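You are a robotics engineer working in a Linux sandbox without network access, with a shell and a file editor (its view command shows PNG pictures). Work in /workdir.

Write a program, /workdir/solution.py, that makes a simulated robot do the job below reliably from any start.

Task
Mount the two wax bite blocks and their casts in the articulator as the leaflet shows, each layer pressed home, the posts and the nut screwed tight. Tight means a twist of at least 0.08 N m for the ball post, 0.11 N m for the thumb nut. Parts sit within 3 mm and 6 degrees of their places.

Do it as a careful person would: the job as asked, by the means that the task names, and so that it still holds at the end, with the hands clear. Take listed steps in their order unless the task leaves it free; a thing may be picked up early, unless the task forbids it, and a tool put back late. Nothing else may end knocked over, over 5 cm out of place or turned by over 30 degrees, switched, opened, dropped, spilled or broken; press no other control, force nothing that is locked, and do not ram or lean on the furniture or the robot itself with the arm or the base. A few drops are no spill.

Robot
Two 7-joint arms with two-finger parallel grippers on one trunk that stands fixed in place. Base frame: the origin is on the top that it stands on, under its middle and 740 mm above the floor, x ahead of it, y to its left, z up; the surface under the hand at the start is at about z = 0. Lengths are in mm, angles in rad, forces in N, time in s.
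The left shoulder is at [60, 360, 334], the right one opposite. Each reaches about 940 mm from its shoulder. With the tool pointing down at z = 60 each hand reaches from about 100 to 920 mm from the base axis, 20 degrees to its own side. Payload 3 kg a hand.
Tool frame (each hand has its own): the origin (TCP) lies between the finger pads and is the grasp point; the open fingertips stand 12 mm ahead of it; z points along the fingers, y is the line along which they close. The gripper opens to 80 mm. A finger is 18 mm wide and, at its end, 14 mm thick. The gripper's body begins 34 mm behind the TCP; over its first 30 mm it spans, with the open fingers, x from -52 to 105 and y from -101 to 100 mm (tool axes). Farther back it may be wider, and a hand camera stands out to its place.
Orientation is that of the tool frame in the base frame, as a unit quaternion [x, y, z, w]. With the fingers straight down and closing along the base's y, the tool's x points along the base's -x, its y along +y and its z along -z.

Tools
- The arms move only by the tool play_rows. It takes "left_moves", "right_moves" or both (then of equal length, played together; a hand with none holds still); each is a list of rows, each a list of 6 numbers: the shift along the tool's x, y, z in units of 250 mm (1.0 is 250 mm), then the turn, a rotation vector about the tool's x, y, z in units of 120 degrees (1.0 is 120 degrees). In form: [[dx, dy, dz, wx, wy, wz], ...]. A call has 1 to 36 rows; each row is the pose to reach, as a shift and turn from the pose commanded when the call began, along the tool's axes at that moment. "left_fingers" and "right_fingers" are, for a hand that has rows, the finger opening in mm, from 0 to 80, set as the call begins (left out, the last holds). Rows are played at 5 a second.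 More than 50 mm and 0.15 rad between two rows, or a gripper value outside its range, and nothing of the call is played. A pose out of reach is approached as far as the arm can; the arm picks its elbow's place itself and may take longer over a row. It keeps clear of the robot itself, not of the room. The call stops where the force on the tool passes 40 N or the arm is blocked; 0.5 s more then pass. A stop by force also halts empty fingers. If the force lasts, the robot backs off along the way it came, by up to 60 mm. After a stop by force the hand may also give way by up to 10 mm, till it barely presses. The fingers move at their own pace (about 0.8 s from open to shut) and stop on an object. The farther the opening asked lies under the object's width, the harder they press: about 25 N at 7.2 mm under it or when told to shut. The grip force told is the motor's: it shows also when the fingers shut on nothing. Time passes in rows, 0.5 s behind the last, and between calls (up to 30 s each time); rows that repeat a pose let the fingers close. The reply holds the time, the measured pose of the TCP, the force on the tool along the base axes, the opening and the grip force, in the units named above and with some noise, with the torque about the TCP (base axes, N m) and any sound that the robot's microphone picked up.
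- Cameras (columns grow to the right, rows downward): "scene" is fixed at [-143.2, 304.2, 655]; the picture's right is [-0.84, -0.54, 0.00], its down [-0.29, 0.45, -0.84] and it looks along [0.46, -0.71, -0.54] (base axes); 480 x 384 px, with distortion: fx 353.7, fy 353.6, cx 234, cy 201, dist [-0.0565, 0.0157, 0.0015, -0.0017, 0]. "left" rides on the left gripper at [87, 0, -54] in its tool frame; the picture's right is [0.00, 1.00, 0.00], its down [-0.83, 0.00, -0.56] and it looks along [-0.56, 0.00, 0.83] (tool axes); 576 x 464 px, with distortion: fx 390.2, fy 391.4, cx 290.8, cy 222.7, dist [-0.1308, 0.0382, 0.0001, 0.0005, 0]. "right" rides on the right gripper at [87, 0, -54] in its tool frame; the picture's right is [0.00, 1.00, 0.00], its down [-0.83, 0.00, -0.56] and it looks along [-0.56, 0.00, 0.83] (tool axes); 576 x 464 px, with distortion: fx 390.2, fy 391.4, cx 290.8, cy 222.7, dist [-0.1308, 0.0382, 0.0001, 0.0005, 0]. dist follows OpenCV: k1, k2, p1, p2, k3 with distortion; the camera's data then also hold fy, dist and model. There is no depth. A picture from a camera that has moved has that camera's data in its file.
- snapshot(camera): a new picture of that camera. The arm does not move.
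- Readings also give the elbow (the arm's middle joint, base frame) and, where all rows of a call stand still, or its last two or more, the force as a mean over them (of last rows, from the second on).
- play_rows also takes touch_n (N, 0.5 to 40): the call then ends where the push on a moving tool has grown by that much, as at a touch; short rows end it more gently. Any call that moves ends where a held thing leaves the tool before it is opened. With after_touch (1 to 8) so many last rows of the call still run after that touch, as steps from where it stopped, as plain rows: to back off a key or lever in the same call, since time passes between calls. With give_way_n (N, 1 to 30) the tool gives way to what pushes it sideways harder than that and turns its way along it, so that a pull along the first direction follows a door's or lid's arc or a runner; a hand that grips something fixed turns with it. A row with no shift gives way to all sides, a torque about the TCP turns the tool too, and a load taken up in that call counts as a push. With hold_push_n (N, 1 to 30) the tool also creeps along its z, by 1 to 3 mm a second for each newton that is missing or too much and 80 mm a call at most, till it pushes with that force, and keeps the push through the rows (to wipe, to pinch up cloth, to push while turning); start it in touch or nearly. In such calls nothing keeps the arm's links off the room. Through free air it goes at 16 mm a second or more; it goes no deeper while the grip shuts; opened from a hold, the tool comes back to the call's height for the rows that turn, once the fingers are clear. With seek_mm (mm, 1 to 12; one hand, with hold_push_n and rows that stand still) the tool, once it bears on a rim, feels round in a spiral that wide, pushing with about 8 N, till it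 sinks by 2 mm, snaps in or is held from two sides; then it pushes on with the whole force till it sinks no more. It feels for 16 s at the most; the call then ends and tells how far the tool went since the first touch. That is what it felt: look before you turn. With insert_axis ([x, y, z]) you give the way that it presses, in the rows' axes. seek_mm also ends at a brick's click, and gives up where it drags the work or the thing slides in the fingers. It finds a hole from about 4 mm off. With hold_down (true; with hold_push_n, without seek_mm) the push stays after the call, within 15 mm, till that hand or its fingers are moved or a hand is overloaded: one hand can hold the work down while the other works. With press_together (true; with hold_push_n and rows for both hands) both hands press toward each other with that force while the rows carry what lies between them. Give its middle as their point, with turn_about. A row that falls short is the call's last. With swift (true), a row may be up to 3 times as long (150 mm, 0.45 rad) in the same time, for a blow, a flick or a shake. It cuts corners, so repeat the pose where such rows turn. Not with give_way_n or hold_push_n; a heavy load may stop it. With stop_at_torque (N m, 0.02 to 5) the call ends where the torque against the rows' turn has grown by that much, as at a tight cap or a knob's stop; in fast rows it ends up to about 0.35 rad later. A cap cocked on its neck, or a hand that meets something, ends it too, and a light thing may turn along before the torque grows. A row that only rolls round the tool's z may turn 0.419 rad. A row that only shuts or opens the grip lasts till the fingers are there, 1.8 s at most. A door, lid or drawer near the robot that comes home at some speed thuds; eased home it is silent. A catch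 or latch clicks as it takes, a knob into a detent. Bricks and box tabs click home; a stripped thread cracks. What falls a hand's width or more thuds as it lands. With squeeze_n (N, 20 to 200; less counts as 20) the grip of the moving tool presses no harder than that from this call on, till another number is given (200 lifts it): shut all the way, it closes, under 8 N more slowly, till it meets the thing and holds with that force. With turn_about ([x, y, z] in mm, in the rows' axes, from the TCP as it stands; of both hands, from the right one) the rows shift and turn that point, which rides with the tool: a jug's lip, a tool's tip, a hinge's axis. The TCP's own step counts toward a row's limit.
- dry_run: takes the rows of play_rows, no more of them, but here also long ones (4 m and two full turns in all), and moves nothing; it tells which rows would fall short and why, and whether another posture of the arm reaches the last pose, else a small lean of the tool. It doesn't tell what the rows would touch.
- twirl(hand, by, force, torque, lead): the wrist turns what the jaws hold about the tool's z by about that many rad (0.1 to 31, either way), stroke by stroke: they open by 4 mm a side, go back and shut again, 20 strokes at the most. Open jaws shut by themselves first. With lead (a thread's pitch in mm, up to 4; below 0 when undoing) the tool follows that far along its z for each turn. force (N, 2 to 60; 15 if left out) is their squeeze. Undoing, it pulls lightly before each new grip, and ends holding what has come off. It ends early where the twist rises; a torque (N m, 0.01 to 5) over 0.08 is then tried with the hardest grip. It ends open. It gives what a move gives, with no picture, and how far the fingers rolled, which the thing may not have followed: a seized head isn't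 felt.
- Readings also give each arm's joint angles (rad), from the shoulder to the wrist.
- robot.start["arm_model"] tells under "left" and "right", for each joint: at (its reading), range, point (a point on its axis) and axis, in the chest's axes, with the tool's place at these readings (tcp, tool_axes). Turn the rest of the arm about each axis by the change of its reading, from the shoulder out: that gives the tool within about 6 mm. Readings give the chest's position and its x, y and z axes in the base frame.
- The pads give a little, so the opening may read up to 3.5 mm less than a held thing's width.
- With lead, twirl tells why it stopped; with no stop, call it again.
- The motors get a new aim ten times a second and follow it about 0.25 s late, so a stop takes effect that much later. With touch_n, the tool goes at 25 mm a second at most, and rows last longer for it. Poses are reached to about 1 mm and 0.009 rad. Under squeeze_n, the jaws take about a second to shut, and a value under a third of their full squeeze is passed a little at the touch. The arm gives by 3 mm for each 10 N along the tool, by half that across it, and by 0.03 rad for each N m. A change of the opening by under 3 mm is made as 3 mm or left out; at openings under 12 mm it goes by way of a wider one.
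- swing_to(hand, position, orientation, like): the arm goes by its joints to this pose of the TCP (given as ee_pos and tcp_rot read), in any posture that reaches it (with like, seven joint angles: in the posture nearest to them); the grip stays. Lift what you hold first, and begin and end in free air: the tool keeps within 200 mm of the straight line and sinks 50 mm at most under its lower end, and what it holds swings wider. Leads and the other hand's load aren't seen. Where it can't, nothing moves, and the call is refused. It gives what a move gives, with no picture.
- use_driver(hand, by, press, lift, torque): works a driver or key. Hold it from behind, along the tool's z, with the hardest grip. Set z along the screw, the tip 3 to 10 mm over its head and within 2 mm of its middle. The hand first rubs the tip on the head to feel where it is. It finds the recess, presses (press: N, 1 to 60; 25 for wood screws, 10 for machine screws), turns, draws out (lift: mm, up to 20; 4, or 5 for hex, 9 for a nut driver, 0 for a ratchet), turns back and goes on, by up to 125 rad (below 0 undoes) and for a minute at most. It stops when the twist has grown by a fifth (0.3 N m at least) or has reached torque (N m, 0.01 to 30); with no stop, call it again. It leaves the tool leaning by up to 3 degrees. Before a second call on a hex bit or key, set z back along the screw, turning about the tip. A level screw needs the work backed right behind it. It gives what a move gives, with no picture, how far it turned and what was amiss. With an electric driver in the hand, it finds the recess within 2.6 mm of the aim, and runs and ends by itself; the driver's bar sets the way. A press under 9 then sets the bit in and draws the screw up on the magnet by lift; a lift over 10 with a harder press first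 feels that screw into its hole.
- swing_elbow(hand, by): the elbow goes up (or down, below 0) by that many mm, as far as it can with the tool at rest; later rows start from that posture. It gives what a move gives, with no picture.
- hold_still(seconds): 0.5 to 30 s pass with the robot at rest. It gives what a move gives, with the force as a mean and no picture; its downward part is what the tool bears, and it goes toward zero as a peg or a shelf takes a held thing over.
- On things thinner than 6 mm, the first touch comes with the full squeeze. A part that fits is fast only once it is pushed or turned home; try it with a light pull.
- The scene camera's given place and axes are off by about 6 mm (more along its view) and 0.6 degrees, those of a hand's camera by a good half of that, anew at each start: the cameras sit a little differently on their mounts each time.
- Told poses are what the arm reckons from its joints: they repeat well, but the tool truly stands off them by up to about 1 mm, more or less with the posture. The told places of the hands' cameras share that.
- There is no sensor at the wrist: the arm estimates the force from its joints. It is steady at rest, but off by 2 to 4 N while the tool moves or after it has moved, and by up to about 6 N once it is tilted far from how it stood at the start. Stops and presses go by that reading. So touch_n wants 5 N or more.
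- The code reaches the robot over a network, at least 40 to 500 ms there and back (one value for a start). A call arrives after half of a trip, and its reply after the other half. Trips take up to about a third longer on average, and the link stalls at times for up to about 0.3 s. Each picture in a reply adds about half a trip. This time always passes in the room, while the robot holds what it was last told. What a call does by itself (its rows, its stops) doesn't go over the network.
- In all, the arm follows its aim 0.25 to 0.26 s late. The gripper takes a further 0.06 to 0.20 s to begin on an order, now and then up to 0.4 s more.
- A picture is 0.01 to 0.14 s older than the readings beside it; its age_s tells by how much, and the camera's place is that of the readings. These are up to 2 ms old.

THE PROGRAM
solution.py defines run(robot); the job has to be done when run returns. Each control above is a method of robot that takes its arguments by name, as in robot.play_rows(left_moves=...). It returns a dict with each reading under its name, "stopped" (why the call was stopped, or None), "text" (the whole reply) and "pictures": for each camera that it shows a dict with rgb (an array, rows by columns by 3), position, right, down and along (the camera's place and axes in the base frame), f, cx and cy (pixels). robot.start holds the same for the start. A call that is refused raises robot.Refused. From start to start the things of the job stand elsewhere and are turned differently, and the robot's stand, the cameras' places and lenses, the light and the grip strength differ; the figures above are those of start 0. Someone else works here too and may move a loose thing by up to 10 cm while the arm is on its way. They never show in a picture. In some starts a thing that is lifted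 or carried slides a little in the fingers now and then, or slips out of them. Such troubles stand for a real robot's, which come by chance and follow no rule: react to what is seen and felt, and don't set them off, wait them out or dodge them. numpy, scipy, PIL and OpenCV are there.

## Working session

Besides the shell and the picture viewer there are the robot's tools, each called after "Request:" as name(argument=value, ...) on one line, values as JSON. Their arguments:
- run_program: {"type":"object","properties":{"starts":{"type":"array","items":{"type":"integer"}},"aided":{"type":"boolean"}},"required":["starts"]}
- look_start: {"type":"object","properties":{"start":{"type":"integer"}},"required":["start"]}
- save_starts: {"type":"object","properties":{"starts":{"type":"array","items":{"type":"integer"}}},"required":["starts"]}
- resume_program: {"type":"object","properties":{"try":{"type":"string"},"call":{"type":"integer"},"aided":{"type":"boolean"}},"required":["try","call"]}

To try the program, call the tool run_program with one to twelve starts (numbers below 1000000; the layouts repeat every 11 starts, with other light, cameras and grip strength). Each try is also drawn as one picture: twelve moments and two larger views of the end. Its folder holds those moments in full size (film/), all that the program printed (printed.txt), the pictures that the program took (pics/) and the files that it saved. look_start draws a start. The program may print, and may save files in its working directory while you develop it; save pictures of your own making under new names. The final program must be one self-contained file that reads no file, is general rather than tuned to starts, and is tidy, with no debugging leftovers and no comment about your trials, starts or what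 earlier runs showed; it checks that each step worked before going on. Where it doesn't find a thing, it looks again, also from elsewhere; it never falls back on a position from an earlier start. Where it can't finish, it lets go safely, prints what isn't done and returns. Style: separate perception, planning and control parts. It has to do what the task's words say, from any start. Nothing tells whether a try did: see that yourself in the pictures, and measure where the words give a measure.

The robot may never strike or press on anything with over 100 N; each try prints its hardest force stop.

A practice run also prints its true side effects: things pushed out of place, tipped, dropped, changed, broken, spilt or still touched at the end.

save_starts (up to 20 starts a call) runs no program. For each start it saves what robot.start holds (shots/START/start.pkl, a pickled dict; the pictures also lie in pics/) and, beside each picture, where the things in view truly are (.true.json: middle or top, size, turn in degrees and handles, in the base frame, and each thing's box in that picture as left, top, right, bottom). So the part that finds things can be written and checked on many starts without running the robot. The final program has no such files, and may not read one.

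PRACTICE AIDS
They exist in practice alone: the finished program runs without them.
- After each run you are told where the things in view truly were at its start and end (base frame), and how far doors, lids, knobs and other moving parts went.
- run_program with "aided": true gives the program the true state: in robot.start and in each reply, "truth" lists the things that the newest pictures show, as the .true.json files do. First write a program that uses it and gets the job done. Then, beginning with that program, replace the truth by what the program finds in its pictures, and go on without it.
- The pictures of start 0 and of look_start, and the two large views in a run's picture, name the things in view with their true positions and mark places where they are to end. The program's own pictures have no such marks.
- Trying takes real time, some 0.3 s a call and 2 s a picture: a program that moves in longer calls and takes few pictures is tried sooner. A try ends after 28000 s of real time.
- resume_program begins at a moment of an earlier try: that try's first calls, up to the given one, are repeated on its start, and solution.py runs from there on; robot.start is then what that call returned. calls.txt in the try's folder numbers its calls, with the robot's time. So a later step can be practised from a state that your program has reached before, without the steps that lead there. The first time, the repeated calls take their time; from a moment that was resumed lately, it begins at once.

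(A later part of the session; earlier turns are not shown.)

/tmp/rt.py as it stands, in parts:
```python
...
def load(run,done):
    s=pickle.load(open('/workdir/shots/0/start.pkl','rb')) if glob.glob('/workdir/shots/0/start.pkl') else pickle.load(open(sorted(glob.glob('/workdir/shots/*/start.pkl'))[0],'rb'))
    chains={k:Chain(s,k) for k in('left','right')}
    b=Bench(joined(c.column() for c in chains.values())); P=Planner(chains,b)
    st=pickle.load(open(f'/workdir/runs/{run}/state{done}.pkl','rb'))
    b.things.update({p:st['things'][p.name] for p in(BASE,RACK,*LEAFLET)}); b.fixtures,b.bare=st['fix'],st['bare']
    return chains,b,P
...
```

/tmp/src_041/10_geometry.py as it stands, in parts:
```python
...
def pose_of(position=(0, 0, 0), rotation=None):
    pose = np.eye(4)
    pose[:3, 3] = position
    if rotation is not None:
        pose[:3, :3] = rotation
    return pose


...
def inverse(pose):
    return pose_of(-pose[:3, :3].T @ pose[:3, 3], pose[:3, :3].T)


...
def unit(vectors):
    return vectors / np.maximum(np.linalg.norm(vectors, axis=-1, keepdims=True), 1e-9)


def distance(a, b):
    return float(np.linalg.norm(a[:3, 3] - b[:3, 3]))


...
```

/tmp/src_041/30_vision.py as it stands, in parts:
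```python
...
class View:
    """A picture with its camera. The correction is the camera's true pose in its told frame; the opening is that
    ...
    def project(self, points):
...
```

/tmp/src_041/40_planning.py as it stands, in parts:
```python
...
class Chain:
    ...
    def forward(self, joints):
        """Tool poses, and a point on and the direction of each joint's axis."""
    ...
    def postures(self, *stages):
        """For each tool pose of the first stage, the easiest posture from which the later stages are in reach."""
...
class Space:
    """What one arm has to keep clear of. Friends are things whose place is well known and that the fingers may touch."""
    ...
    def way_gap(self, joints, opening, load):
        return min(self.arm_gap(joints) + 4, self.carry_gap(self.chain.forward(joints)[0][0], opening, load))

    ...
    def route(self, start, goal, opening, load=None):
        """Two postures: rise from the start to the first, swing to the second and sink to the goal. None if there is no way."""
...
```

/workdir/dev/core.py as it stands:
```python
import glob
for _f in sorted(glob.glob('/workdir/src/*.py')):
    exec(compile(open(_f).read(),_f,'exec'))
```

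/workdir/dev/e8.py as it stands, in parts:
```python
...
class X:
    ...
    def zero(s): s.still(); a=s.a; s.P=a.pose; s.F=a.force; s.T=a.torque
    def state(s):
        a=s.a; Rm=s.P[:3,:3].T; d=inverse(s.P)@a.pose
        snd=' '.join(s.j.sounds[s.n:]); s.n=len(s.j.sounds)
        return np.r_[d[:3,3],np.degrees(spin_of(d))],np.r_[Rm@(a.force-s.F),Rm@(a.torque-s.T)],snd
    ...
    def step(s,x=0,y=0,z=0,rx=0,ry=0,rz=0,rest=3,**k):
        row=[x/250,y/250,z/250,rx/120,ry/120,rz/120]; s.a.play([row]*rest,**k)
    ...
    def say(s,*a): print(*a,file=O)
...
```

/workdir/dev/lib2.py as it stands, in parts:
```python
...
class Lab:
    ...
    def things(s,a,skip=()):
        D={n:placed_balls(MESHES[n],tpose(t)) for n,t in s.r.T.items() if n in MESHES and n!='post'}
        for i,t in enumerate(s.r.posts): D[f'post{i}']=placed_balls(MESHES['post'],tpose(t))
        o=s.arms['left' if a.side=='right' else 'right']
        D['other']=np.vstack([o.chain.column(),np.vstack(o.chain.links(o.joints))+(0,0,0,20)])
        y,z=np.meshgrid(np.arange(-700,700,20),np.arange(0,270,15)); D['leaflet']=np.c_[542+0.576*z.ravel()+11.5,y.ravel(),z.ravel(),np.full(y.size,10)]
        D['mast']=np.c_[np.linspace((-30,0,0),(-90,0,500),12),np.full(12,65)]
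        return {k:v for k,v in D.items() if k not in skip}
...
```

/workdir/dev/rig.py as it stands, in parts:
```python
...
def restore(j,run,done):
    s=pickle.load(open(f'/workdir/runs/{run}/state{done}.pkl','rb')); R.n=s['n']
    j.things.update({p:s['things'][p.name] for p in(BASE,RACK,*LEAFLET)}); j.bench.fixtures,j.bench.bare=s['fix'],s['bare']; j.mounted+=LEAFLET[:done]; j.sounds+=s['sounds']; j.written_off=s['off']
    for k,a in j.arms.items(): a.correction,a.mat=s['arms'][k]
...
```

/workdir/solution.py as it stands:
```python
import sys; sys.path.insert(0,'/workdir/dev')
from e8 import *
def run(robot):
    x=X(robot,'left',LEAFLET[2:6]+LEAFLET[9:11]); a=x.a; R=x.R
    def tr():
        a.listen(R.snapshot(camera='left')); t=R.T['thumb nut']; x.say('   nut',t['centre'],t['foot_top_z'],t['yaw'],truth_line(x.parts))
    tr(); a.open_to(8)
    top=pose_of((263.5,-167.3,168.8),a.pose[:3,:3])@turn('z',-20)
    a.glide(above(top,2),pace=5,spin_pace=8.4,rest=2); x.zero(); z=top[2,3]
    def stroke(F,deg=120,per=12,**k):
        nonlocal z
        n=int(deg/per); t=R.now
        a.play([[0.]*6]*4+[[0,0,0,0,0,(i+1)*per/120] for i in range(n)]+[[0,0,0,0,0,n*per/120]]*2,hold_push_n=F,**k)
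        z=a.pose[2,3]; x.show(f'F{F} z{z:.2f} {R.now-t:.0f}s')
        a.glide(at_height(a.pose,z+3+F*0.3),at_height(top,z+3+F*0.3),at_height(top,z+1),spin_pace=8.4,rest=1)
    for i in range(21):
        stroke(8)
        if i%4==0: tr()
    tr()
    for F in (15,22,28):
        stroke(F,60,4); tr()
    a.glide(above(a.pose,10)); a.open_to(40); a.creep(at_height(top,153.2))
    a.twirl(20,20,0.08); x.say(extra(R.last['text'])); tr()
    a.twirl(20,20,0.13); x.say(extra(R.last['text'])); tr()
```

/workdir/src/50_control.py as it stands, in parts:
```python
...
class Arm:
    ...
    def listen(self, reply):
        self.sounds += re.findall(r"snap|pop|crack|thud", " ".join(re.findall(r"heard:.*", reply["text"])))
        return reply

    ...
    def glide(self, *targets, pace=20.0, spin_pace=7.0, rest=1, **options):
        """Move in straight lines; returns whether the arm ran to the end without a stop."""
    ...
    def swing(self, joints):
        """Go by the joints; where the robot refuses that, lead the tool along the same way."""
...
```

```bash
cd /workdir/runs; for r in 044_start56 045_start56 046_start56 047_start56 048_start56; do echo "== $r"; sed -n '3,$p' $r/solution.py | cut -c1-200; cut -c1-330 $r/x.txt 2>/dev/null | head -24; done
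```

```text
== 044_start56
def run(robot):
    x=X(robot,'left'); x.truth(); x.show('0')
    def until(tag,n,**k):
        for i in range(n):
            x.step(**k)
            if x.show(tag): return i+1
        return n
    n=until('twist',8,rz=1); x.truth()
    for i in range(n): x.step(rz=-1); x.show('back')
    x.truth()
    n=until('pull',8,z=-0.4); 
    for i in range(n): x.step(z=0.4); x.show('back')
    x.truth()
== 045_start56
def run(robot):
    x=X(robot,'left')
    n=x.go(14,'z',-0.8,'pop'); x.go(2,'z',-0.8); x.truth(); x.go(n+2,'z',0.8); x.go(12,'z',0.8,'snap',12); x.truth(); x.a.ease(x.a.force-x.F); x.show('eased')
    n=x.go(10,'rz',0.7,'pop'); x.truth(); x.go(n,'rz',-0.7); x.truth(); n=x.go(12,'z',1,'snap',25); x.a.ease(x.a.force-x.F); x.show('eased')
    n=x.go(14,'z',-0.8,'pop'); x.go(2,'z',-0.8); x.truth(); x.go(n+2,'z',0.8); x.go(12,'z',0.8,'snap',12); x.truth(); x.a.ease(x.a.force-x.F); x.show('eased')
    for ax,d in (('x',.5),('y',.5)):
        n=x.go(12,ax,d,'pop',20); x.truth(); x.go(n,ax,-d); x.show('back'); x.truth()
z-0.8 -0.1:2.1 -0.1:2.1 -0.1:4.6 -0.1:6.6 -1.5:5.7 POP 
z-0.8 -1.9:6.7 -2.6:6.6 
  T horb 0,-0,2 y-1 | palb 0,-0,3 y0 | keyc -0,-0,3 y0 | blup -0,-0,2 y0
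z+0.8 -2.2:6.0 -1.8:5.4 -1.7:4.4 0.3:5.0 0.3:4.2 0.3:1.5 0.3:-0.7 
z+0.8 0.3:-2.9 0.3:-3.0 0.3:-5.3 0.3:-7.5 0.4:-9.7 0.4:-11.8 POP 0.2:-11.9 SNAP 
  T horb 0,-0,-1 y0 | palb 0,-0,-0 y0 | keyc -0,-0,-0 y0 | blup 1,0,-1 y0
eased: p 0.6 -0.4 0.1 -0.2 -0.2 0.1 F -1.4 0.1 -3.6 T -0.05 -0.19 0.03 w57.5  
rz+0.7 0.8:-0.07 1.5:-0.06 2.5:-0.29 3.0:-0.22 3.5:-0.14 4.5:-0.03 4.9:-0.15 5.8:-0.08 6.1:-0.11 7.0:-0.04 
  T horb -2,-1,-1 y-7 | palb -2,-1,-0 y-7 | keyc -1,-1,-0 y-7 | blup -1,-0,-1 y-7
rz-0.7 6.6:-0.09 5.8:-0.11 5.4:0.00 4.5:-0.04 4.2:-0.05 3.2:0.03 2.6:0.04 1.9:-0.10 1.1:0.04 0.3:0.07 
  T horb -1,-1,-1 y-1 | palb -1,-1,-0 y0 | keyc -0,-0,-0 y0 | blup -0,-0,-1 y0
z+1 0.2:-3.2 0.3:-6.1 0.3:-8.5 0.3:-9.6 0.3:-12.6 0.3:-14.1 0.3:-16.2 0.3:-18.5 0.4:-20.5 0.6:-22.7 0.6:-22.5 1.2:-23.5 
eased: p 0.6 -1.0 1.2 -0.4 -0.9 0.2 F -5.7 2.5 -7.2 T 0.11 -0.32 -0.09 w57.5  
z-0.8 1.2:-5.7 1.2:-3.9 1.3:-2.2 1.3:-2.1 1.3:-0.2 1.2:1.4 1.2:3.3 1.3:4.8 1.3:4.7 1.0:6.4 0.6:8.7 0.6:8.7 -0.9:8.7 -1.4:8.5 
z-0.8 -2.5:8.7 -3.2:8.7 
  T horb -4,-3,3 y-1 t1 | palb -4,-3,4 y-1 t1 | keyc -4,-2,4 y0 t1 | blup -4,-2,3 y0 t1
z+0.8 -2.2:8.5 -1.8:8.2 -1.2:7.5 -0.8:7.1 1.0:6.4 1.0:6.5 1.2:4.8 1.3:1.9 1.3:2.0 1.3:-0.1 1.3:-2.2 1.0:-4.4 1.1:-4.3 1.1:-6.5 1.2:-7.9 1.2:-9.9 
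z+0.8 1.2:-9.9 1.3:-12.1 
  T horb -2,-3,-1 y-1 | palb -2,-3,-0 y-1 | keyc -2,-2,-0 y-1 | blup -2,-2,-1 y-1
eased: p 2.1 -2.9 1.3 -0.1 -0.2 0.3 F -0.8 0.1 -5.8 T 0.28 -0.04 -0.10 w57.5  
x+0.5 2.4:-3.3 2.7:-4.6 2.8:-4.4 2.9:-4.9 3.8:-5.3 3.9:-5.0 4.7:-5.8 5.2:-5.8 5.3:-5.6 7.0:-3.9 POP 
  T horb -4,-3,-2 y-2 t2 | palb -6,-4,-1 y-1 t2 | keyc -6,-2,-1 y-1 t2 | blup -7,-2,-2 y-1 t2
x-0.5 7.1:-4.0 7.0:-2.5 6.6:-0.4 6.5:-0.7 6.4:0.1 5.1:1.3 4.9:0.6 4.7:0.2 4.7:-0.0 3.5:1.9 
back: p 3.5 -2.9 1.5 -0.1 0.1 0.3 F 1.9 0.4 -5.2 T 0.39 0.11 -0.09 w57.5  
== 046_start56
def run(robot):
    x=X(robot,'left')
    for h in (12,9,7,6,5,12):
        x.say('lift',h); x.go(h,'z',-1); x.truth(); x.go(h,'z',1); x.show('down'); x.truth()
lift 12
z-1 -0.1:2.1 -0.1:4.4 -0.1:6.6 -1.7:7.1 POP -2.2:8.1 -2.9:7.9 -4.5:8.6 -5.3:8.7 -6.3:9.2 -7.0:9.0 -8.5:9.1 -9.4:8.7 
  T horb -1,-0,8 y-1 | palb -1,-0,9 y0 | keyc -0,-0,10 y0 | blup -0,-0,9 y0
z+1 -8.3:8.8 -7.0:8.4 -6.2:8.2 -5.5:7.7 -4.3:8.0 -3.2:7.7 -2.6:7.1 -1.6:6.6 0.1:7.6 0.3:5.6 0.3:2.9 0.3:0.6 
down: p 0.9 -0.3 0.3 0.1 0.1 -0.0 F 1.0 0.2 0.6 T 0.23 0.01 -0.11 w57.5  
  T horb -1,-0,-1 y-1 | palb -1,-0,-0 y0 | keyc -0,-0,-0 y0 | blup -0,-0,-1 y0
lift 9
z-1 0.3:2.6 0.3:5.1 -0.1:7.3 -1.6:7.1 -2.4:8.5 -3.1:8.5 -4.5:8.8 -5.4:8.9 -6.0:9.2 
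  T horb 0,-0,5 y-1 | palb 0,-0,6 y0 | keyc -0,-0,6 y0 | blup -0,-0,5 y0
z+1 -5.6:8.9 -4.2:8.0 -3.6:7.9 -2.6:7.4 -1.6:5.7 -0.2:6.5 0.1:4.6 0.1:1.9 0.1:-0.4 
down: p 0.6 -0.3 0.1 0.1 0.1 -0.0 F 1.7 -1.9 -0.4 T 0.20 -0.19 -0.10 w57.5  
  T horb 0,-0,-1 y-1 | palb 0,-0,-0 y0 | keyc -0,-0,-0 y0 | blup -0,-0,-1 y0
lift 7
z-1 0.1:1.7 0.1:4.2 -0.3:6.1 -1.7:5.8 -2.2:7.2 -3.1:7.1 -4.5:7.9 
  T horb 0,-0,4 y-1 | palb 0,-0,4 y0 | keyc -0,-0,5 y0 | blup -0,-0,4 y0
z+1 -3.2:7.9 -3.0:7.5 -1.8:6.8 -0.9:4.5 -0.0:4.9 -0.0:2.5 -0.0:0.4 
down: p 0.6 -0.3 -0.0 0.1 0.1 -0.0 F 1.6 -2.2 0.4 T 0.12 -0.17 -0.16 w57.5  
  T horb -1,-1,-1 y-1 | palb -1,-0,-0 y0 | keyc -0,-0,-0 y0 | blup -0,-0,-1 y0
lift 6
z-1 -0.0:2.2 -0.0:4.8 -0.4:7.3 -1.4:7.2 -2.3:8.2 -3.0:8.2 
  T horb 0,-0,2 y-1 | palb 0,-0,3 y0 | keyc -0,-0,3 y0 | blup -0,-0,2 y0
z+1 -2.4:8.3 -1.7:6.6 -0.1:7.5 0.2:5.5 0.2:2.7 0.2:0.6 
down: p 0.7 -0.3 0.2 0.1 0.1 -0.0 F 1.3 -1.6 0.6 T 0.16 -0.19 -0.21 w57.5  
  T horb 0,-0,-1 y-1 | palb 0,-0,-0 y0 | keyc -0,-0,-0 y0 | blup -0,-0,-1 y0
== 047_start56
def run(robot):
    x=X(robot,'left'); a=x.a; x.say('tool x in base frame yaw',yaw_of(a.pose@DOWN))
    x.go(6,'z',-1); at=np.zeros(3)
    def dip(px,py,rz=0):
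        nonlocal at
        d=np.array([px,py,rz])-at; at=at+d
        x.step(x=d[0],y=d[1],rz=d[2]); x.show(f'at {at} up'); a.play([[0,0,k/250,0,0,0] for k in (1,2,3,4,5,6,7,7,7)]); s=x.show('    down'); 
        a.play([[0,0,-k/250,0,0,0] for k in (2,4,6,7,7)]); return s
    for p in ((0,0),(-1,0),(-2,0),(-1,1),(0,1),(1,1),(1,0),(1,-1),(0,-1),(-1,-1),(-1,0,1.5),(-1,0,-1.5),(0,2),(0,-2),(2,0)): dip(*p)
tool x in base frame yaw -92.43085650089141
z-1 -0.1:2.1 -0.1:4.4 -0.1:6.7 -1.7:7.1 POP -2.2:8.1 -2.9:7.9 
at [0. 0. 0.] up: p 0.8 -0.3 -2.9 0.1 0.1 -0.0 F -0.6 -1.4 7.9 T -0.14 -0.20 -0.02 w57.5  
    down: p 0.2 -0.2 0.2 0.1 0.2 0.1 F 2.3 -3.1 -2.0 T 0.16 0.02 -0.15 w57.5  
at [-1.  0.  0.] up: p 0.7 -0.5 -3.4 0.1 0.1 -0.0 F 0.5 -1.1 7.7 T 0.00 -0.22 0.12 w57.5  
    down: p -0.0 -0.3 0.1 0.1 0.2 0.0 F 2.7 -1.6 -1.9 T 0.33 -0.19 -0.13 w57.5  
at [-2.  0.  0.] up: p -0.9 -0.5 -2.7 -0.1 0.2 0.0 F 1.6 0.5 7.3 T 0.21 -0.35 -0.05 w57.5  
    down: p -0.9 -0.7 0.1 0.1 0.2 0.0 F 3.9 -0.8 -2.0 T 0.45 -0.14 -0.21 w57.5  
at [-1.  1.  0.] up: p -0.4 0.6 -3.2 0.1 0.1 -0.0 F 1.0 -2.0 7.1 T 0.09 -0.25 0.03 w57.5  
    down: p -0.6 0.7 0.3 0.1 0.1 -0.0 F 3.2 -1.2 -1.8 T 0.32 -0.21 -0.28 w57.5  
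at [0. 1. 0.] up: p 0.9 0.6 -3.2 0.1 0.1 0.1 F -0.1 -1.2 8.3 T 0.25 -0.42 -0.01 w57.5  
    down: p 0.3 0.4 0.3 0.1 0.1 0.1 F 3.0 -1.8 -2.4 T 0.12 -0.22 -0.28 w57.5  
at [1. 1. 0.] up: p 1.6 0.3 -3.2 0.1 -0.1 0.1 F -2.3 -0.3 8.7 T 0.15 -0.50 -0.23 w57.5  
    down: p 1.2 0.4 0.2 0.1 0.1 0.1 F 2.1 -0.6 -0.6 T 0.43 -0.15 0.04 w57.5  
at [1. 0. 0.] up: p 2.1 -0.2 -3.7 0.1 0.1 0.1 F -0.4 -0.6 8.9 T 0.01 -0.46 -0.00 w57.5  
    down: p 1.6 -0.7 0.3 0.1 0.2 0.0 F 1.2 0.4 -3.2 T 0.54 -0.04 -0.11 w57.5  
at [ 1. -1.  0.] up: p 2.4 -2.4 -3.4 0.1 0.1 -0.0 F -1.2 -0.2 7.2 T 0.34 -0.23 0.01 w57.5  
    down: p 2.2 -1.6 0.3 0.1 0.2 0.0 F 1.3 -1.8 -3.2 T 0.10 -0.06 -0.09 w57.5  
at [ 0. -1.  0.] up: p 1.0 -1.2 -3.6 0.1 0.1 -0.0 F 0.9 -1.4 7.0 T 0.01 -0.26 -0.09 w57.5  
    down: p 1.1 -1.1 0.5 0.1 0.2 0.0 F 3.3 -1.4 -2.3 T 0.25 -0.35 -0.20 w57.5  
at [-1. -1.  0.] up: p 0.3 -1.6 -3.2 -0.1 0.1 0.0 F 0.5 1.7 8.4 T 0.07 -0.18 -0.20 w57.5  
    down: p -0.4 -0.9 0.2 0.1 0.2 0.0 F 2.5 -0.2 -0.0 T 0.36 -0.13 -0.07 w57.5  
at [-1.   0.   1.5] up: p -0.2 -1.1 -3.7 0.0 0.2 1.5 F 0.1 0.1 8.6 T 0.22 -0.28 -0.22 w57.5  
    down: p -0.0 -0.5 0.5 -0.1 0.2 1.5 F 1.7 -1.4 -2.1 T 0.16 0.07 -0.20 w57.5  
== 048_start56
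def run(robot):
    x=X(robot,'left'); a=x.a
    for h in (14,18,24,32,50,14):
        a.play([[0,0,-k/250,0,0,0] for k in (*np.linspace(2,h,h//3),h,h)]); x.show(f'up {h}')
        a.play([[0,0,k/250,0,0,0] for k in (*np.linspace(2,h-8,h//3),h-8)]); x.go(10,'z',1); x.truth()
        a.play([[0,0,-2/250,0,0,0]]*2)
up 14: p 0.9 -0.8 -11.2 0.1 0.1 -0.0 F 1.9 -2.1 8.7 T -0.08 -0.48 -0.01 w57.5 pop 
z+1 -4.5:6.6 -3.8:6.1 -2.6:6.3 -1.6:6.4 -1.5:5.3 -0.1:7.1 -0.0:2.9 -0.0:0.8 -0.0:-1.5 -0.0:-3.7 
  T horb 0,-0,-1 y0 | palb 0,-0,-0 y0 | keyc -0,-0,-0 y0 | blup -0,-0,-1 y0
up 18: p 1.0 -0.8 -15.8 0.1 0.1 -0.0 F -0.1 -0.3 8.6 T 0.14 -0.12 -0.14 w57.5  
z+1 -4.2:6.3 -4.0:6.5 -2.5:6.1 -1.8:6.2 -1.6:4.9 -0.0:5.4 0.1:1.2 0.1:-1.0 0.1:-3.2 0.1:-5.6 
  T horb 0,-1,-1 y0 | palb 0,-0,-0 y0 | keyc -0,-0,-0 y0 | blup -0,-0,-1 y0
up 24: p 0.9 -1.0 -21.6 0.1 0.1 -0.0 F -0.8 0.3 8.5 T 0.21 0.10 -0.01 w57.5  
z+1 -4.7:6.9 -3.2:7.4 -2.8:7.7 -1.7:7.1 -1.6:6.0 0.1:5.7 0.2:2.2 0.2:-0.1 0.2:-2.3 0.2:-4.6 
  T horb 0,-0,-1 y0 | palb 0,-0,-0 y0 | keyc -0,-0,-0 y0 | blup -0,-0,-1 y0
up 32: p 0.4 -0.3 -29.8 0.1 0.1 -0.0 F -1.9 -0.1 9.3 T 0.14 -0.04 0.14 w57.5  
z+1 -4.6:7.3 -3.9:6.8 -2.8:6.8 -1.5:6.6 -1.4:5.5 -0.0:6.4 0.1:2.9 0.1:0.6 0.1:-1.8 0.1:-4.0 
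  T horb 0,-0,-1 y-1 | palb 0,-0,-0 y0 | keyc -0,-0,-0 y0 | blup -0,-0,-1 y0
up 50: p 1.2 -0.8 -47.3 0.1 0.1 -0.0 F -1.1 -0.9 8.8 T -0.06 -0.05 -0.16 w57.5  
z+1 -4.6:6.1 -3.4:6.9 -3.0:6.7 -1.7:6.7 -1.5:5.7 -0.0:5.0 0.1:2.3 0.1:0.2 0.1:-2.2 0.1:-4.6 
  T horb 0,-0,-1 y-1 | palb 0,-0,-0 y0 | keyc -0,-0,-0 y0 | blup -0,-0,-1 y0
up 14: p 0.7 -0.6 -11.7 0.1 0.1 -0.0 F -0.2 -0.9 8.5 T 0.02 -0.17 -0.08 w57.5  
z+1 -4.8:6.6 -4.1:6.3 -2.2:7.0 -1.6:6.7 -1.4:5.8 -0.1:4.5 -0.0:1.7 -0.0:-0.6 -0.0:-2.9 -0.0:-5.2 
  T horb 0,-1,-1 y0 | palb 0,-0,-0 y0 | keyc -0,-0,-0 y0 | blup -0,-0,-1 y0
```

```bash
cd /workdir/runs; cut -c1-150 044_start56/printed.txt | head -24; for r in 049_start56 050_start56 051_start57 052_start56; do echo "== $r"; [ $r != 052_start56 ] && sed -n '4,$p' $r/solution.py | cut -c1-220; cut -c1-300 $r/x.txt 2>/dev/null | head -16; done
```

```text
whip 1,0,-0 y0 | horc -0,-0,-0 y0 | horb 0,-0,-1 y0 | palb 0,-0,-0 y0 | keyc 1,1,-0 y0 | blup 1,1,-1 y0 | posp 161,38,-7 | posp 261,38,-7 | inct -184,
0: p 0.0 0.0 0.0 r 0.0 0.0 0.0 F 0.0 0.0 0.0 T 0.00 0.00 0.00 w57.5  
twist: p 0.1 -0.0 -0.1 r 0.0 -0.0 0.5 F -0.2 -0.2 0.0 T 0.14 -0.12 -0.38 w57.5  
twist: p 0.1 -0.0 -0.1 r -0.0 -0.2 0.8 F -0.3 -0.2 0.1 T 0.20 -0.10 -0.73 w57.5  
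twist: p 0.2 -0.0 -0.1 r -0.0 -0.3 1.7 F -0.5 -0.5 0.2 T 0.17 0.01 -0.90 w57.5  
twist: p 0.2 -0.2 -0.1 r 0.2 -0.2 4.1 F -0.3 -0.1 0.9 T -0.07 -0.08 -0.29 w57.5  
twist: p 0.5 -0.4 -0.1 r 0.0 -0.2 4.9 F -0.6 -0.3 0.8 T 0.12 0.17 -0.35 w57.5 pop 
whip 1,0,0 y1 | horc -0,-0,0 y1 | horb 0,-0,-1 y1 | palb 0,-0,0 y1 | keyc -0,-0,-0 y-4 | blup -0,-0,-0 y-4 | posp 159,42,-7 | posp 259,42,-7 | inct -1
back: p 0.4 -0.3 -0.1 r 0.0 -0.2 4.5 F 0.6 -0.9 -0.4 T -0.00 0.20 -0.12 w57.5  
back: p 0.4 -0.5 -0.1 r -0.1 -0.2 3.4 F -1.2 0.7 1.3 T 0.20 0.11 -0.16 w57.5  
back: p -0.0 -0.6 0.1 r 0.1 0.1 2.5 F -0.7 0.3 0.1 T 0.21 0.10 -0.05 w57.5  
back: p 0.3 -0.5 0.1 r 0.2 -0.2 1.5 F -1.9 0.7 -0.1 T 0.29 0.05 -0.02 w57.5  
back: p 0.2 -0.7 0.1 r -0.0 -0.3 0.3 F -0.5 1.7 0.3 T 0.25 -0.27 -0.14 w57.5  
whip 1,0,0 y1 | horc -0,-0,0 y1 | horb 0,-0,-1 y1 | palb 0,-0,0 y1 | keyc -0,-0,-0 y1 | blup 1,0,-0 y1 | posp 159,42,-7 | posp 259,42,-7 | inct -182,-
pull: p 0.2 -0.7 0.1 r -0.0 -0.3 0.3 F -0.4 1.6 0.2 T 0.26 -0.28 -0.15 w57.5  
pull: p 0.5 -0.5 0.1 r 0.1 -0.2 0.2 F -0.4 1.1 2.0 T 0.45 -0.34 -0.14 w57.5  
pull: p 0.5 -0.5 0.1 r 0.1 -0.2 0.2 F -0.4 1.0 2.0 T 0.44 -0.32 -0.13 w57.5  
pull: p 0.5 -0.5 0.1 r 0.1 -0.2 0.2 F -0.5 1.1 2.0 T 0.45 -0.33 -0.14 w57.5  
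pull: p 0.5 -0.5 0.1 r 0.2 -0.2 0.2 F -0.6 1.2 4.7 T 0.45 -0.35 -0.12 w57.5  
pull: p 0.5 -0.5 0.1 r 0.2 -0.2 0.2 F -0.5 1.2 4.8 T 0.45 -0.35 -0.14 w57.5  
pull: p 0.5 -0.5 -0.3 r 0.2 -0.2 0.2 F -0.6 1.5 6.6 T 0.45 -0.36 -0.13 w57.5  
pull: p 0.5 -0.5 -0.3 r 0.2 -0.2 0.2 F -0.6 1.5 6.6 T 0.45 -0.37 -0.12 w57.5  
back: p 0.5 -0.5 -0.3 r 0.2 -0.2 0.2 F -0.5 1.6 6.6 T 0.44 -0.39 -0.13 w57.5  
back: p 0.5 -0.5 0.1 r 0.2 -0.2 0.2 F -0.5 1.2 5.9 T 0.39 -0.36 -0.10 w57.5  
== 049_start56
    x=X(robot,'left' if robot.start['left_grasp_force']>5 else 'right'); a=x.a
    for h in (4,8,4):
        x.go(h*2,'z',-.5); x.truth(); x.go(h*2+4,'z',.5); x.truth(); x.go(4,'z',-.5)
    a.set_fingers(a.opening+12); x.show('open'); x.still(2); x.show('wait'); x.truth()
z-0.5 0.0:0.1 0.0:-0.0 0.0:1.7 -0.1:3.9 0.0:3.9 -3.1:1.5 POP -3.0:1.5 -3.9:1.5 
  T horb 0,-0,3 y0 t1 | palb 131,-40,-74 y-17 | keyc 121,70,-87 y5 | blup 117,158,-108 y4
z+0.5 -2.6:1.0 -2.6:1.0 -2.6:1.0 -1.8:1.2 -1.7:1.2 -1.0:-0.4 -1.0:-0.5 0.2:0.1 SNAP 0.2:-1.6 0.2:-1.8 0.2:-3.9 0.3:-3.9 
  T horb 0,-0,3 y0 t1 | palb 131,-40,-74 y-17 | keyc 121,70,-87 y5 | blup 117,158,-108 y4
z-0.5 0.3:-3.7 0.2:-1.8 0.3:-1.8 0.2:0.6 
z-0.5 0.2:0.6 0.2:3.5 0.2:4.0 0.2:6.8 0.2:7.1 -3.0:0.9 POP -2.8:0.9 -4.0:1.4 -4.0:1.5 -4.6:1.7 -4.6:1.8 -5.7:2.1 -5.7:2.2 -6.6:2.8 -6.6:2.7 -7.5:3.2 
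  T horb 0,-0,3 y0 t1 | palb 131,-40,-74 y-17 | keyc 121,70,-87 y5 | blup 117,158,-108 y4
z+0.5 -7.5:3.2 -6.6:2.4 -6.6:2.4 -5.3:1.8 -5.3:1.8 -4.4:0.3 -4.4:0.2 -3.0:0.5 -3.0:0.4 -2.3:-0.3 -2.3:-0.3 -2.3:-0.3 -1.4:-0.7 -1.4:-0.7 -1.0:-2.5 0.3:-1.5 SNAP 0.3:-3.4 0.3:-3.3 0.3:-5.6 0.3:-5.7 
  T horb 0,-0,3 y0 t1 | palb 131,-40,-74 y-17 | keyc 121,70,-87 y5 | blup 117,158,-108 y4
z-0.5 0.3:-5.6 0.3:-3.7 0.3:-3.6 0.3:-1.1 
z-0.5 0.3:-1.1 0.3:1.9 0.3:2.1 0.2:5.0 0.2:5.3 -3.0:0.4 POP -2.8:0.3 -3.6:0.8 
  T horb 0,-0,3 y0 t1 | palb 131,-40,-74 y-17 | keyc 121,70,-87 y5 | blup 117,158,-108 y4
z+0.5 -3.1:0.2 -3.1:0.2 -2.2:0.5 -2.2:0.5 -1.0:0.2 -1.0:0.2 -0.7:-1.8 0.1:-0.6 SNAP 0.1:-2.4 0.1:-2.4 0.1:-4.7 0.1:-4.7 
  T horb 0,-0,3 y1 t1 | palb 131,-38,-74 y-16 | keyc 120,73,-87 y6 | blup 114,160,-108 y5
z-0.5 0.1:-4.5 0.1:-2.7 0.1:-2.5 0.1:0.0 
open: p 0.8 0.1 0.2 -0.3 -0.3 -0.0 F -0.1 -0.5 -0.1 T 0.21 -0.01 0.08 w21.9  
== 050_start56
    x=X(robot,'left'); a=x.a
    for k in range(3):
        x.go(7,'z',-1); x.truth(); x.go(7,'z',1); x.show('down'); a.set_fingers(70); x.show('open'); x.still(3); x.show('wait'); x.truth()
        a.grasp(200); x.show('shut')
    a.set_fingers(70); x.show('open')
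    a.glide(above(a.pose,45)); a.open_to(42); a.glide(above(a.pose,-25)); x.zero(); x.go(16,'z',1.2,limit=33); x.go(12,'z',-1.5); x.truth()
z-1 -0.1:2.1 -0.1:4.4 -0.1:6.7 -1.7:7.1 POP -2.2:8.1 -2.9:7.9 -4.5:8.6 
  T horb 0,-0,4 y-1 | palb 0,-0,4 y0 | keyc -0,-0,5 y0 | blup -0,-0,4 y0
z+1 -3.3:8.3 -2.7:8.2 -1.5:7.2 -1.0:5.1 -0.0:5.4 -0.0:2.8 -0.0:0.6 
down: p 0.8 -0.6 -0.0 0.1 0.1 -0.0 F 0.9 -2.3 0.6 T 0.04 -0.01 -0.18 w57.5  
open: p 0.9 -0.6 -0.0 0.1 0.1 -0.0 F -0.4 -1.6 5.4 T 0.03 -0.08 -0.18 w69.7  
wait: p 0.9 -0.7 -0.0 0.1 0.1 -0.0 F -0.5 -1.6 5.5 T 0.03 -0.08 -0.19 w69.7  
  T horb -1,-1,-1 y-1 | palb -1,-0,-0 y0 | keyc -0,-0,-0 y0 | blup -0,-0,-1 y0
shut: p 0.9 -0.7 -0.0 0.1 0.1 -0.0 F -0.4 -1.6 5.4 T 0.03 -0.08 -0.20 w57.5  
z-1 -0.0:2.8 -0.0:5.1 -0.3:6.0 -1.7:5.9 -2.0:7.8 -3.4:8.0 -4.1:7.9 
  T horb -1,-0,3 y-1 | palb -1,-0,4 y0 | keyc -0,-0,4 y0 | blup -0,-0,4 y0
z+1 -3.4:8.5 -2.3:8.0 -1.5:6.7 -0.0:7.2 -0.0:5.8 -0.0:3.2 -0.0:0.8 
down: p 0.5 -0.3 -0.0 0.1 0.2 0.1 F 0.5 -1.8 0.8 T -0.01 -0.05 -0.05 w57.5  
open: p 0.6 -0.3 -0.0 0.2 0.2 0.1 F -0.9 -1.1 5.7 T -0.01 -0.10 -0.07 w69.7  
wait: p 0.6 -0.3 -0.0 0.2 0.2 0.1 F -0.9 -1.1 5.6 T -0.02 -0.10 -0.05 w69.7  
  T horb 0,-0,-1 y0 | palb 0,-0,-0 y0 | keyc -0,-0,-0 y0 | blup -0,-0,-1 y0
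shut: p 0.6 -0.3 -0.0 0.2 0.2 0.1 F -0.9 -1.0 5.5 T -0.02 -0.12 -0.06 w57.5  
== 051_start57
    x=X(robot,'left' if robot.start['left_grasp_force']>5 else 'right',LEAFLET[2:5]); a=x.a
    x.truth=lambda: (a.look(),x.say('  T',truth_line(x.parts)))
    for h in (5,8,5):
        x.go(h*2,'z',-.5); x.truth(); x.go(h*2+4,'z',.5); x.truth(); x.go(4,'z',-.5)
    a.set_fingers(a.opening+12); x.show('open'); x.still(2); x.show('wait'); x.truth()
z-0.5 0.0:0.1 0.0:3.0 0.0:3.3 -1.7:0.9 POP -1.7:0.9 -2.5:0.1 -3.6:1.0 -3.5:1.0 -4.2:1.4 -4.2:1.4 
  T horb 1,1,4 y1 | palb 1,1,5 y0 | keyc 130,53,-87 y16
z+0.5 -4.2:1.4 -4.2:1.4 -3.1:0.5 -3.0:0.4 -1.6:1.0 -1.6:1.0 -1.6:1.0 -0.9:-0.1 -0.9:-0.1 -0.6:-1.3 0.6:0.2 1.4:-0.5 SNAP 1.5:-0.5 2.1:-0.6 
  T horb 1,-1,0 y0 | palb 0,-1,0 y0 | keyc 130,52,-87 y16
z-0.5 2.1:-0.6 2.2:2.2 2.2:2.5 2.1:4.6 
z-0.5 2.1:4.7 -0.8:1.1 POP -0.8:1.3 -1.8:1.4 -1.7:1.5 -2.7:1.4 -2.7:1.3 -3.7:1.1 -3.7:1.2 -4.7:1.0 -5.4:0.5 -5.4:0.5 -6.1:1.0 -6.1:0.9 -7.2:1.1 -7.2:1.1 
  T horb 1,2,9 y0 | palb 1,2,10 y0 | keyc 130,52,-87 y16
z+0.5 -7.2:1.1 -7.2:1.1 -6.1:1.7 -6.1:1.7 -5.0:0.6 -5.0:0.7 -4.3:1.4 -4.3:1.4 -3.4:1.1 -3.3:1.2 -1.8:1.5 -1.8:1.5 -0.6:1.7 -0.7:1.7 -0.7:1.7 0.4:0.7 0.5:0.7 1.2:-0.6 1.2:-0.7 1.5:-2.1 
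  T horb 1,-0,0 y0 | palb 1,-0,1 y0 | keyc 130,52,-87 y16
z-0.5 1.3:-0.8 1.3:-0.1 1.3:-0.1 0.4:0.3 
z-0.5 0.4:0.2 -0.4:0.8 -1.5:0.9 -1.4:0.9 -2.1:1.7 -2.1:1.7 -3.1:1.1 -3.1:1.0 -4.2:0.7 -4.2:0.7 
  T horb 1,2,6 y0 | palb 1,2,7 y0 | keyc 130,52,-87 y16
z+0.5 -4.2:0.7 -4.2:0.7 -3.1:0.5 -3.1:0.4 -2.4:0.9 -2.0:1.6 -1.9:1.6 -0.6:0.4 -0.5:0.2 0.7:-0.1 0.7:-0.2 0.7:-0.2 1.6:-0.8 1.6:-0.8 
  T horb 1,-0,0 y0 t1 | palb 1,-0,1 y0 t1 | keyc 130,52,-87 y16
z-0.5 1.6:-0.8 1.6:-0.8 0.6:0.3 0.5:0.2 
open: p 0.5 -0.6 0.6 0.1 -0.1 -0.1 F -0.5 -1.0 -0.1 T -0.12 -0.27 -0.18 w72.0  
== 052_start56
z-1 -0.1:2.1 -0.1:4.4 -0.1:6.7 -1.7:7.1 POP -2.2:8.1 -2.9:7.9 
plain down: p 0.5 -0.3 0.1 0.1 0.1 -0.0 F 1.2 -1.6 0.4 T -0.10 0.10 -0.07 w57.5  
plain up: p 0.5 -0.2 -3.0 0.1 0.1 -0.0 F 0.4 -0.6 8.4 T 0.18 -0.06 -0.00 w57.5  
yaw down: p 0.3 -0.4 0.2 0.0 0.2 0.0 F 0.6 -1.7 0.1 T 0.07 -0.09 -0.24 w57.5  
yaw up: p 0.8 -0.4 -3.0 -0.1 -0.1 0.2 F -0.7 0.7 8.2 T 0.21 -0.27 0.08 w57.5  
xy down: p 0.8 -0.5 0.3 -0.1 0.1 0.2 F 0.2 0.3 0.5 T 0.05 0.09 0.21 w57.5  
xy up: p 1.4 -0.5 -3.5 -0.2 -0.2 0.2 F -1.6 -0.7 8.0 T 0.12 -0.15 -0.10 w57.5  
tilt down: p 0.7 -0.1 -0.0 -0.1 -0.1 0.2 F 1.3 -1.9 1.8 T 0.20 -0.21 0.01 w57.5  
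tilt up: p 0.8 -0.3 -2.9 -0.4 -0.1 0.3 F 0.4 -1.3 8.3 T 0.03 -0.17 -0.18 w57.5  
all down: p 1.2 -0.2 -0.3 -0.3 0.0 0.3 F 1.1 -1.3 0.2 T -0.05 -0.16 -0.07 w57.5 pop snap 
all up: p 1.2 -0.4 -3.4 -0.3 0.0 0.2 F 0.5 -0.3 8.1 T 0.29 -0.28 -0.03 w57.5 snap pop 
z+1.5 -1.9:7.6 -1.0:5.8 0.3:4.9 0.4:0.9 0.4:-1.4 0.5:-5.8 POP 0.5:-8.0 SNAP 0.5:-12.5 0.5:-14.2 0.5:-16.6 0.6:-20.9 0.6:-23.1 1.7:-24.5 1.7:-26.9 
  T horb 1,-0,-1 y-2 t1 | palb -0,1,-1 y-1 t1 | keyc 1,1,-0 y-1 t1 | blup 1,1,-1 y-1 t1
```

```bash
cd /workdir; cat > dev/e9.py <<'E'
from e8 import *
def watcher(j,target,side='right'):
    a=j.arms[side]; o=j.arms['left' if side=='right' else 'right']
    sp=Space(a.chain,o.chain,o.joints,j.bench.fixtures,j.things); c=[]
    for d in (200,230,260):
        for az in range(0,360,15):
            for el in (12,20,28):
                u=np.array([np.cos(np.radians(az))*np.cos(np.radians(el)),np.sin(np.radians(az))*np.cos(np.radians(el)),np.sin(np.radians(el))])
                al=-u; r=unit(np.cross(al,[0,0,1.])); dn=np.cross(al,r)
                for s in (1,-1):
                    c.append((d+2*el,pose_of(target+d*u,np.c_[s*r,s*dn,al])@inverse(CAMERA_MOUNT),(d,az,el,s)))
    q,st=a.chain.postures(np.array([x[1] for x in c]))
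    for k in sorted(range(len(c)),key=lambda k:c[k][0]+20*st[k]):
        if np.isfinite(st[k]) and sp.way_gap(q[k],80,None)>15:
            way=sp.route(a.joints,q[k],80)
            if way is not None:
                r,_,g=a.chain.forward([*way,q[k]])[0]
                if distance(a.pose,r)>5: a.glide(r)
                a.swing(way[1]); a.glide(g,pace=12,rest=3); return c[k][2]
E
cat > solution.py <<'E'
import sys; sys.path.insert(0,'/workdir/dev')
from e9 import *
def run(robot):
    x=X(robot,'left'); a=x.a; j=x.j; restore(j,'043_start56',6); x.n=len(j.sounds); b=j.arms['right']
    x.say(watcher(j,j.things[BASE][:3,3]+(0,0,75))); P=[]
    def pic(tag):
        p,F,snd=x.state(); v=x.R.snapshot(camera='right'); P.append((tag,p,F,snd,v['pictures']['right'])); a.listen(v)
    def go(n,axis,d,limit=99):
        for k in range(n):
            x.step(**{axis:d}); pic(f'{axis}{d}')
            if -P[-1][2][2]>limit: break
    x.zero(); pic('0'); pic('0')
    go(6,'z',-1); go(7,'z',1); go(9,'z',1.2,18); go(7,'z',-1.2)
    pickle.dump((P,{k.name:v for k,v in j.things.items()},b.correction),open('P.pkl','wb'))
E
```

```text
(no output)
```

Request:
resume_program(try="043_start56", call=193, aided=true)

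```text
start 56: the program ran to its end; ended at 394 s after 60 calls; force stops 0; side effects: ar up plate is still touched; picture: runs/054_start56/film.png
truly, at the start (base frame, mm): articulator base middle [254.0, -170.0, 12.0], turned -93.0 degrees; articulator top arm middle [475.0, -162.0, 9.0], turned 0.0 degrees; incisal pin middle [399.0, -375.0, 69.0], turned -78.0 degrees; white-topped mounting plate middle [216.0, -39.0, 13.0], turned -92.0 degrees; horseshoe master cast middle [317.0, -34.0, 14.0], turned -95.0 degrees; horseshoe bite block middle [418.0, -25.0, 10.0], turned -84.0 degrees; palate bite block middle [205.0, -299.0, 10.0], turned -110.0 degrees; keyed master cast middle [321.0, -295.0, 13.0], turned -88.0 degrees; blue-topped mounting plate middle [410.0, -295.0, 19.0], turned -89.0 degrees; ball post middle [295.0, -397.0, 64.0], turned 102.0 degrees; ball post middle [349.0, -386.0, 64.0], turned 102.0 degrees; incisal table middle [150.0, 20.0, 7.0], turned 93.0 degrees; thumb nut middle [430.0, 44.0, 8.0], turned 108.0 degrees; bite leaflet middle [642.0, -160.0, 133.0], turned -90.0 degrees; orange towel middle [251.0, -583.0, 18.0], its own corners [[272.0, -569.0, 3.0], [321.0, -685.0, 12.0], [185.0, -613.0, 6.0], [235.0, -440.0, 3.0]], 34% lying open; post holder middle [349.0, -386.0, 17.0], turned -78.0 degrees
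truly, at the end (base frame, mm): articulator base middle [253.0, -170.0, 12.0], turned -93.0 degrees; white-topped mounting plate middle [258.0, -171.0, 26.0], turned -93.0 degrees; horseshoe master cast middle [257.0, -170.0, 47.0], turned -93.0 degrees; horseshoe bite block middle [252.0, -170.0, 63.0], turned -94.0 degrees; palate bite block middle [252.0, -170.0, 84.0], turned -93.0 degrees; keyed master cast middle [257.0, -171.0, 100.0], turned -93.0 degrees; blue-topped mounting plate middle [258.0, -171.0, 127.0], turned -93.0 degrees; ball post middle [295.0, -397.0, 64.0], turned 102.0 degrees; ball post middle [349.0, -386.0, 64.0], turned 102.0 degrees; incisal table middle [150.0, 20.0, 7.0], turned 93.0 degrees; post holder middle [349.0, -386.0, 17.0], turned -78.0 degrees; bite leaflet middle [642.0, -160.0, 133.0], turned -90.0 degrees; orange towel middle [251.0, -583.0, 18.0], its own corners [[272.0, -569.0, 3.0], [321.0, -685.0, 12.0], [185.0, -613.0, 6.0], [235.0, -440.0, 3.0]], 34% lying open
```

```bash
cd /workdir; cat runs/054_start56/x.txt; cat > /tmp/w.py <<'E'
import sys,pickle; sys.path.insert(0,'/workdir/dev')
from core import *
from PIL import Image
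P,T,cor=pickle.load(open(f'/workdir/runs/{sys.argv[1]}/P.pkl','rb'))
ims=[]
for k in map(int,sys.argv[2:]):
    v=View(P[k][4],cor,80); c=v.project(T['articulator base'][:3,3]+(0,0,75)).astype(int)
    im=P[k][4]['rgb'][c[1]-90:c[1]+90,c[0]-75:c[0]+75]
    ims.append(cv2.resize(np.ascontiguousarray(im),None,fx=3,fy=3,interpolation=cv2.INTER_CUBIC))
Image.fromarray(np.hstack(ims)).save('/tmp/a.png')
for k,p in enumerate(P): print(k,p[0],f'{p[1][2]:.1f}',f'{p[2][2]:.1f}',p[3],end=' | ')
E
python /tmp/w.py 054_start56 0 7 15
```

```text
(260, 30, 12, -1)
0 0 0.0 0.0  | 1 0 0.0 0.0  | 2 z-1 -0.0 1.8  | 3 z-1 -0.1 4.3  | 4 z-1 -0.1 6.3  | 5 z-1 -1.6 6.9 pop | 6 z-1 -2.3 8.0  | 7 z-1 -3.1 7.9  | 8 z1 -2.3 7.6  | 9 z1 -1.7 6.0  | 10 z1 -0.1 6.3  | 11 z1 0.2 4.7  | 12 z1 0.2 1.9  | 13 z1 0.2 -0.4  | 14 z1 0.2 -2.6  | 15 z1.2 0.2 -4.9  | 16 z1.2 0.2 -7.2  | 17 z1.2 0.2 -8.9  | 18 z1.2 0.3 -10.5  | 19 z1.2 0.3 -15.0  | 20 z1.2 0.3 -17.1  | 21 z1.2 0.3 -19.2  | 22 z-1.2 0.3 -17.1  | 23 z-1.2 0.3 -14.9  | 24 z-1.2 0.4 -12.7  | 25 z-1.2 0.4 -10.5  | 26 z-1.2 0.4 -6.0  | 27 z-1.2 0.4 -3.7  | 28 z-1.2 0.3 -1.4  | 
```

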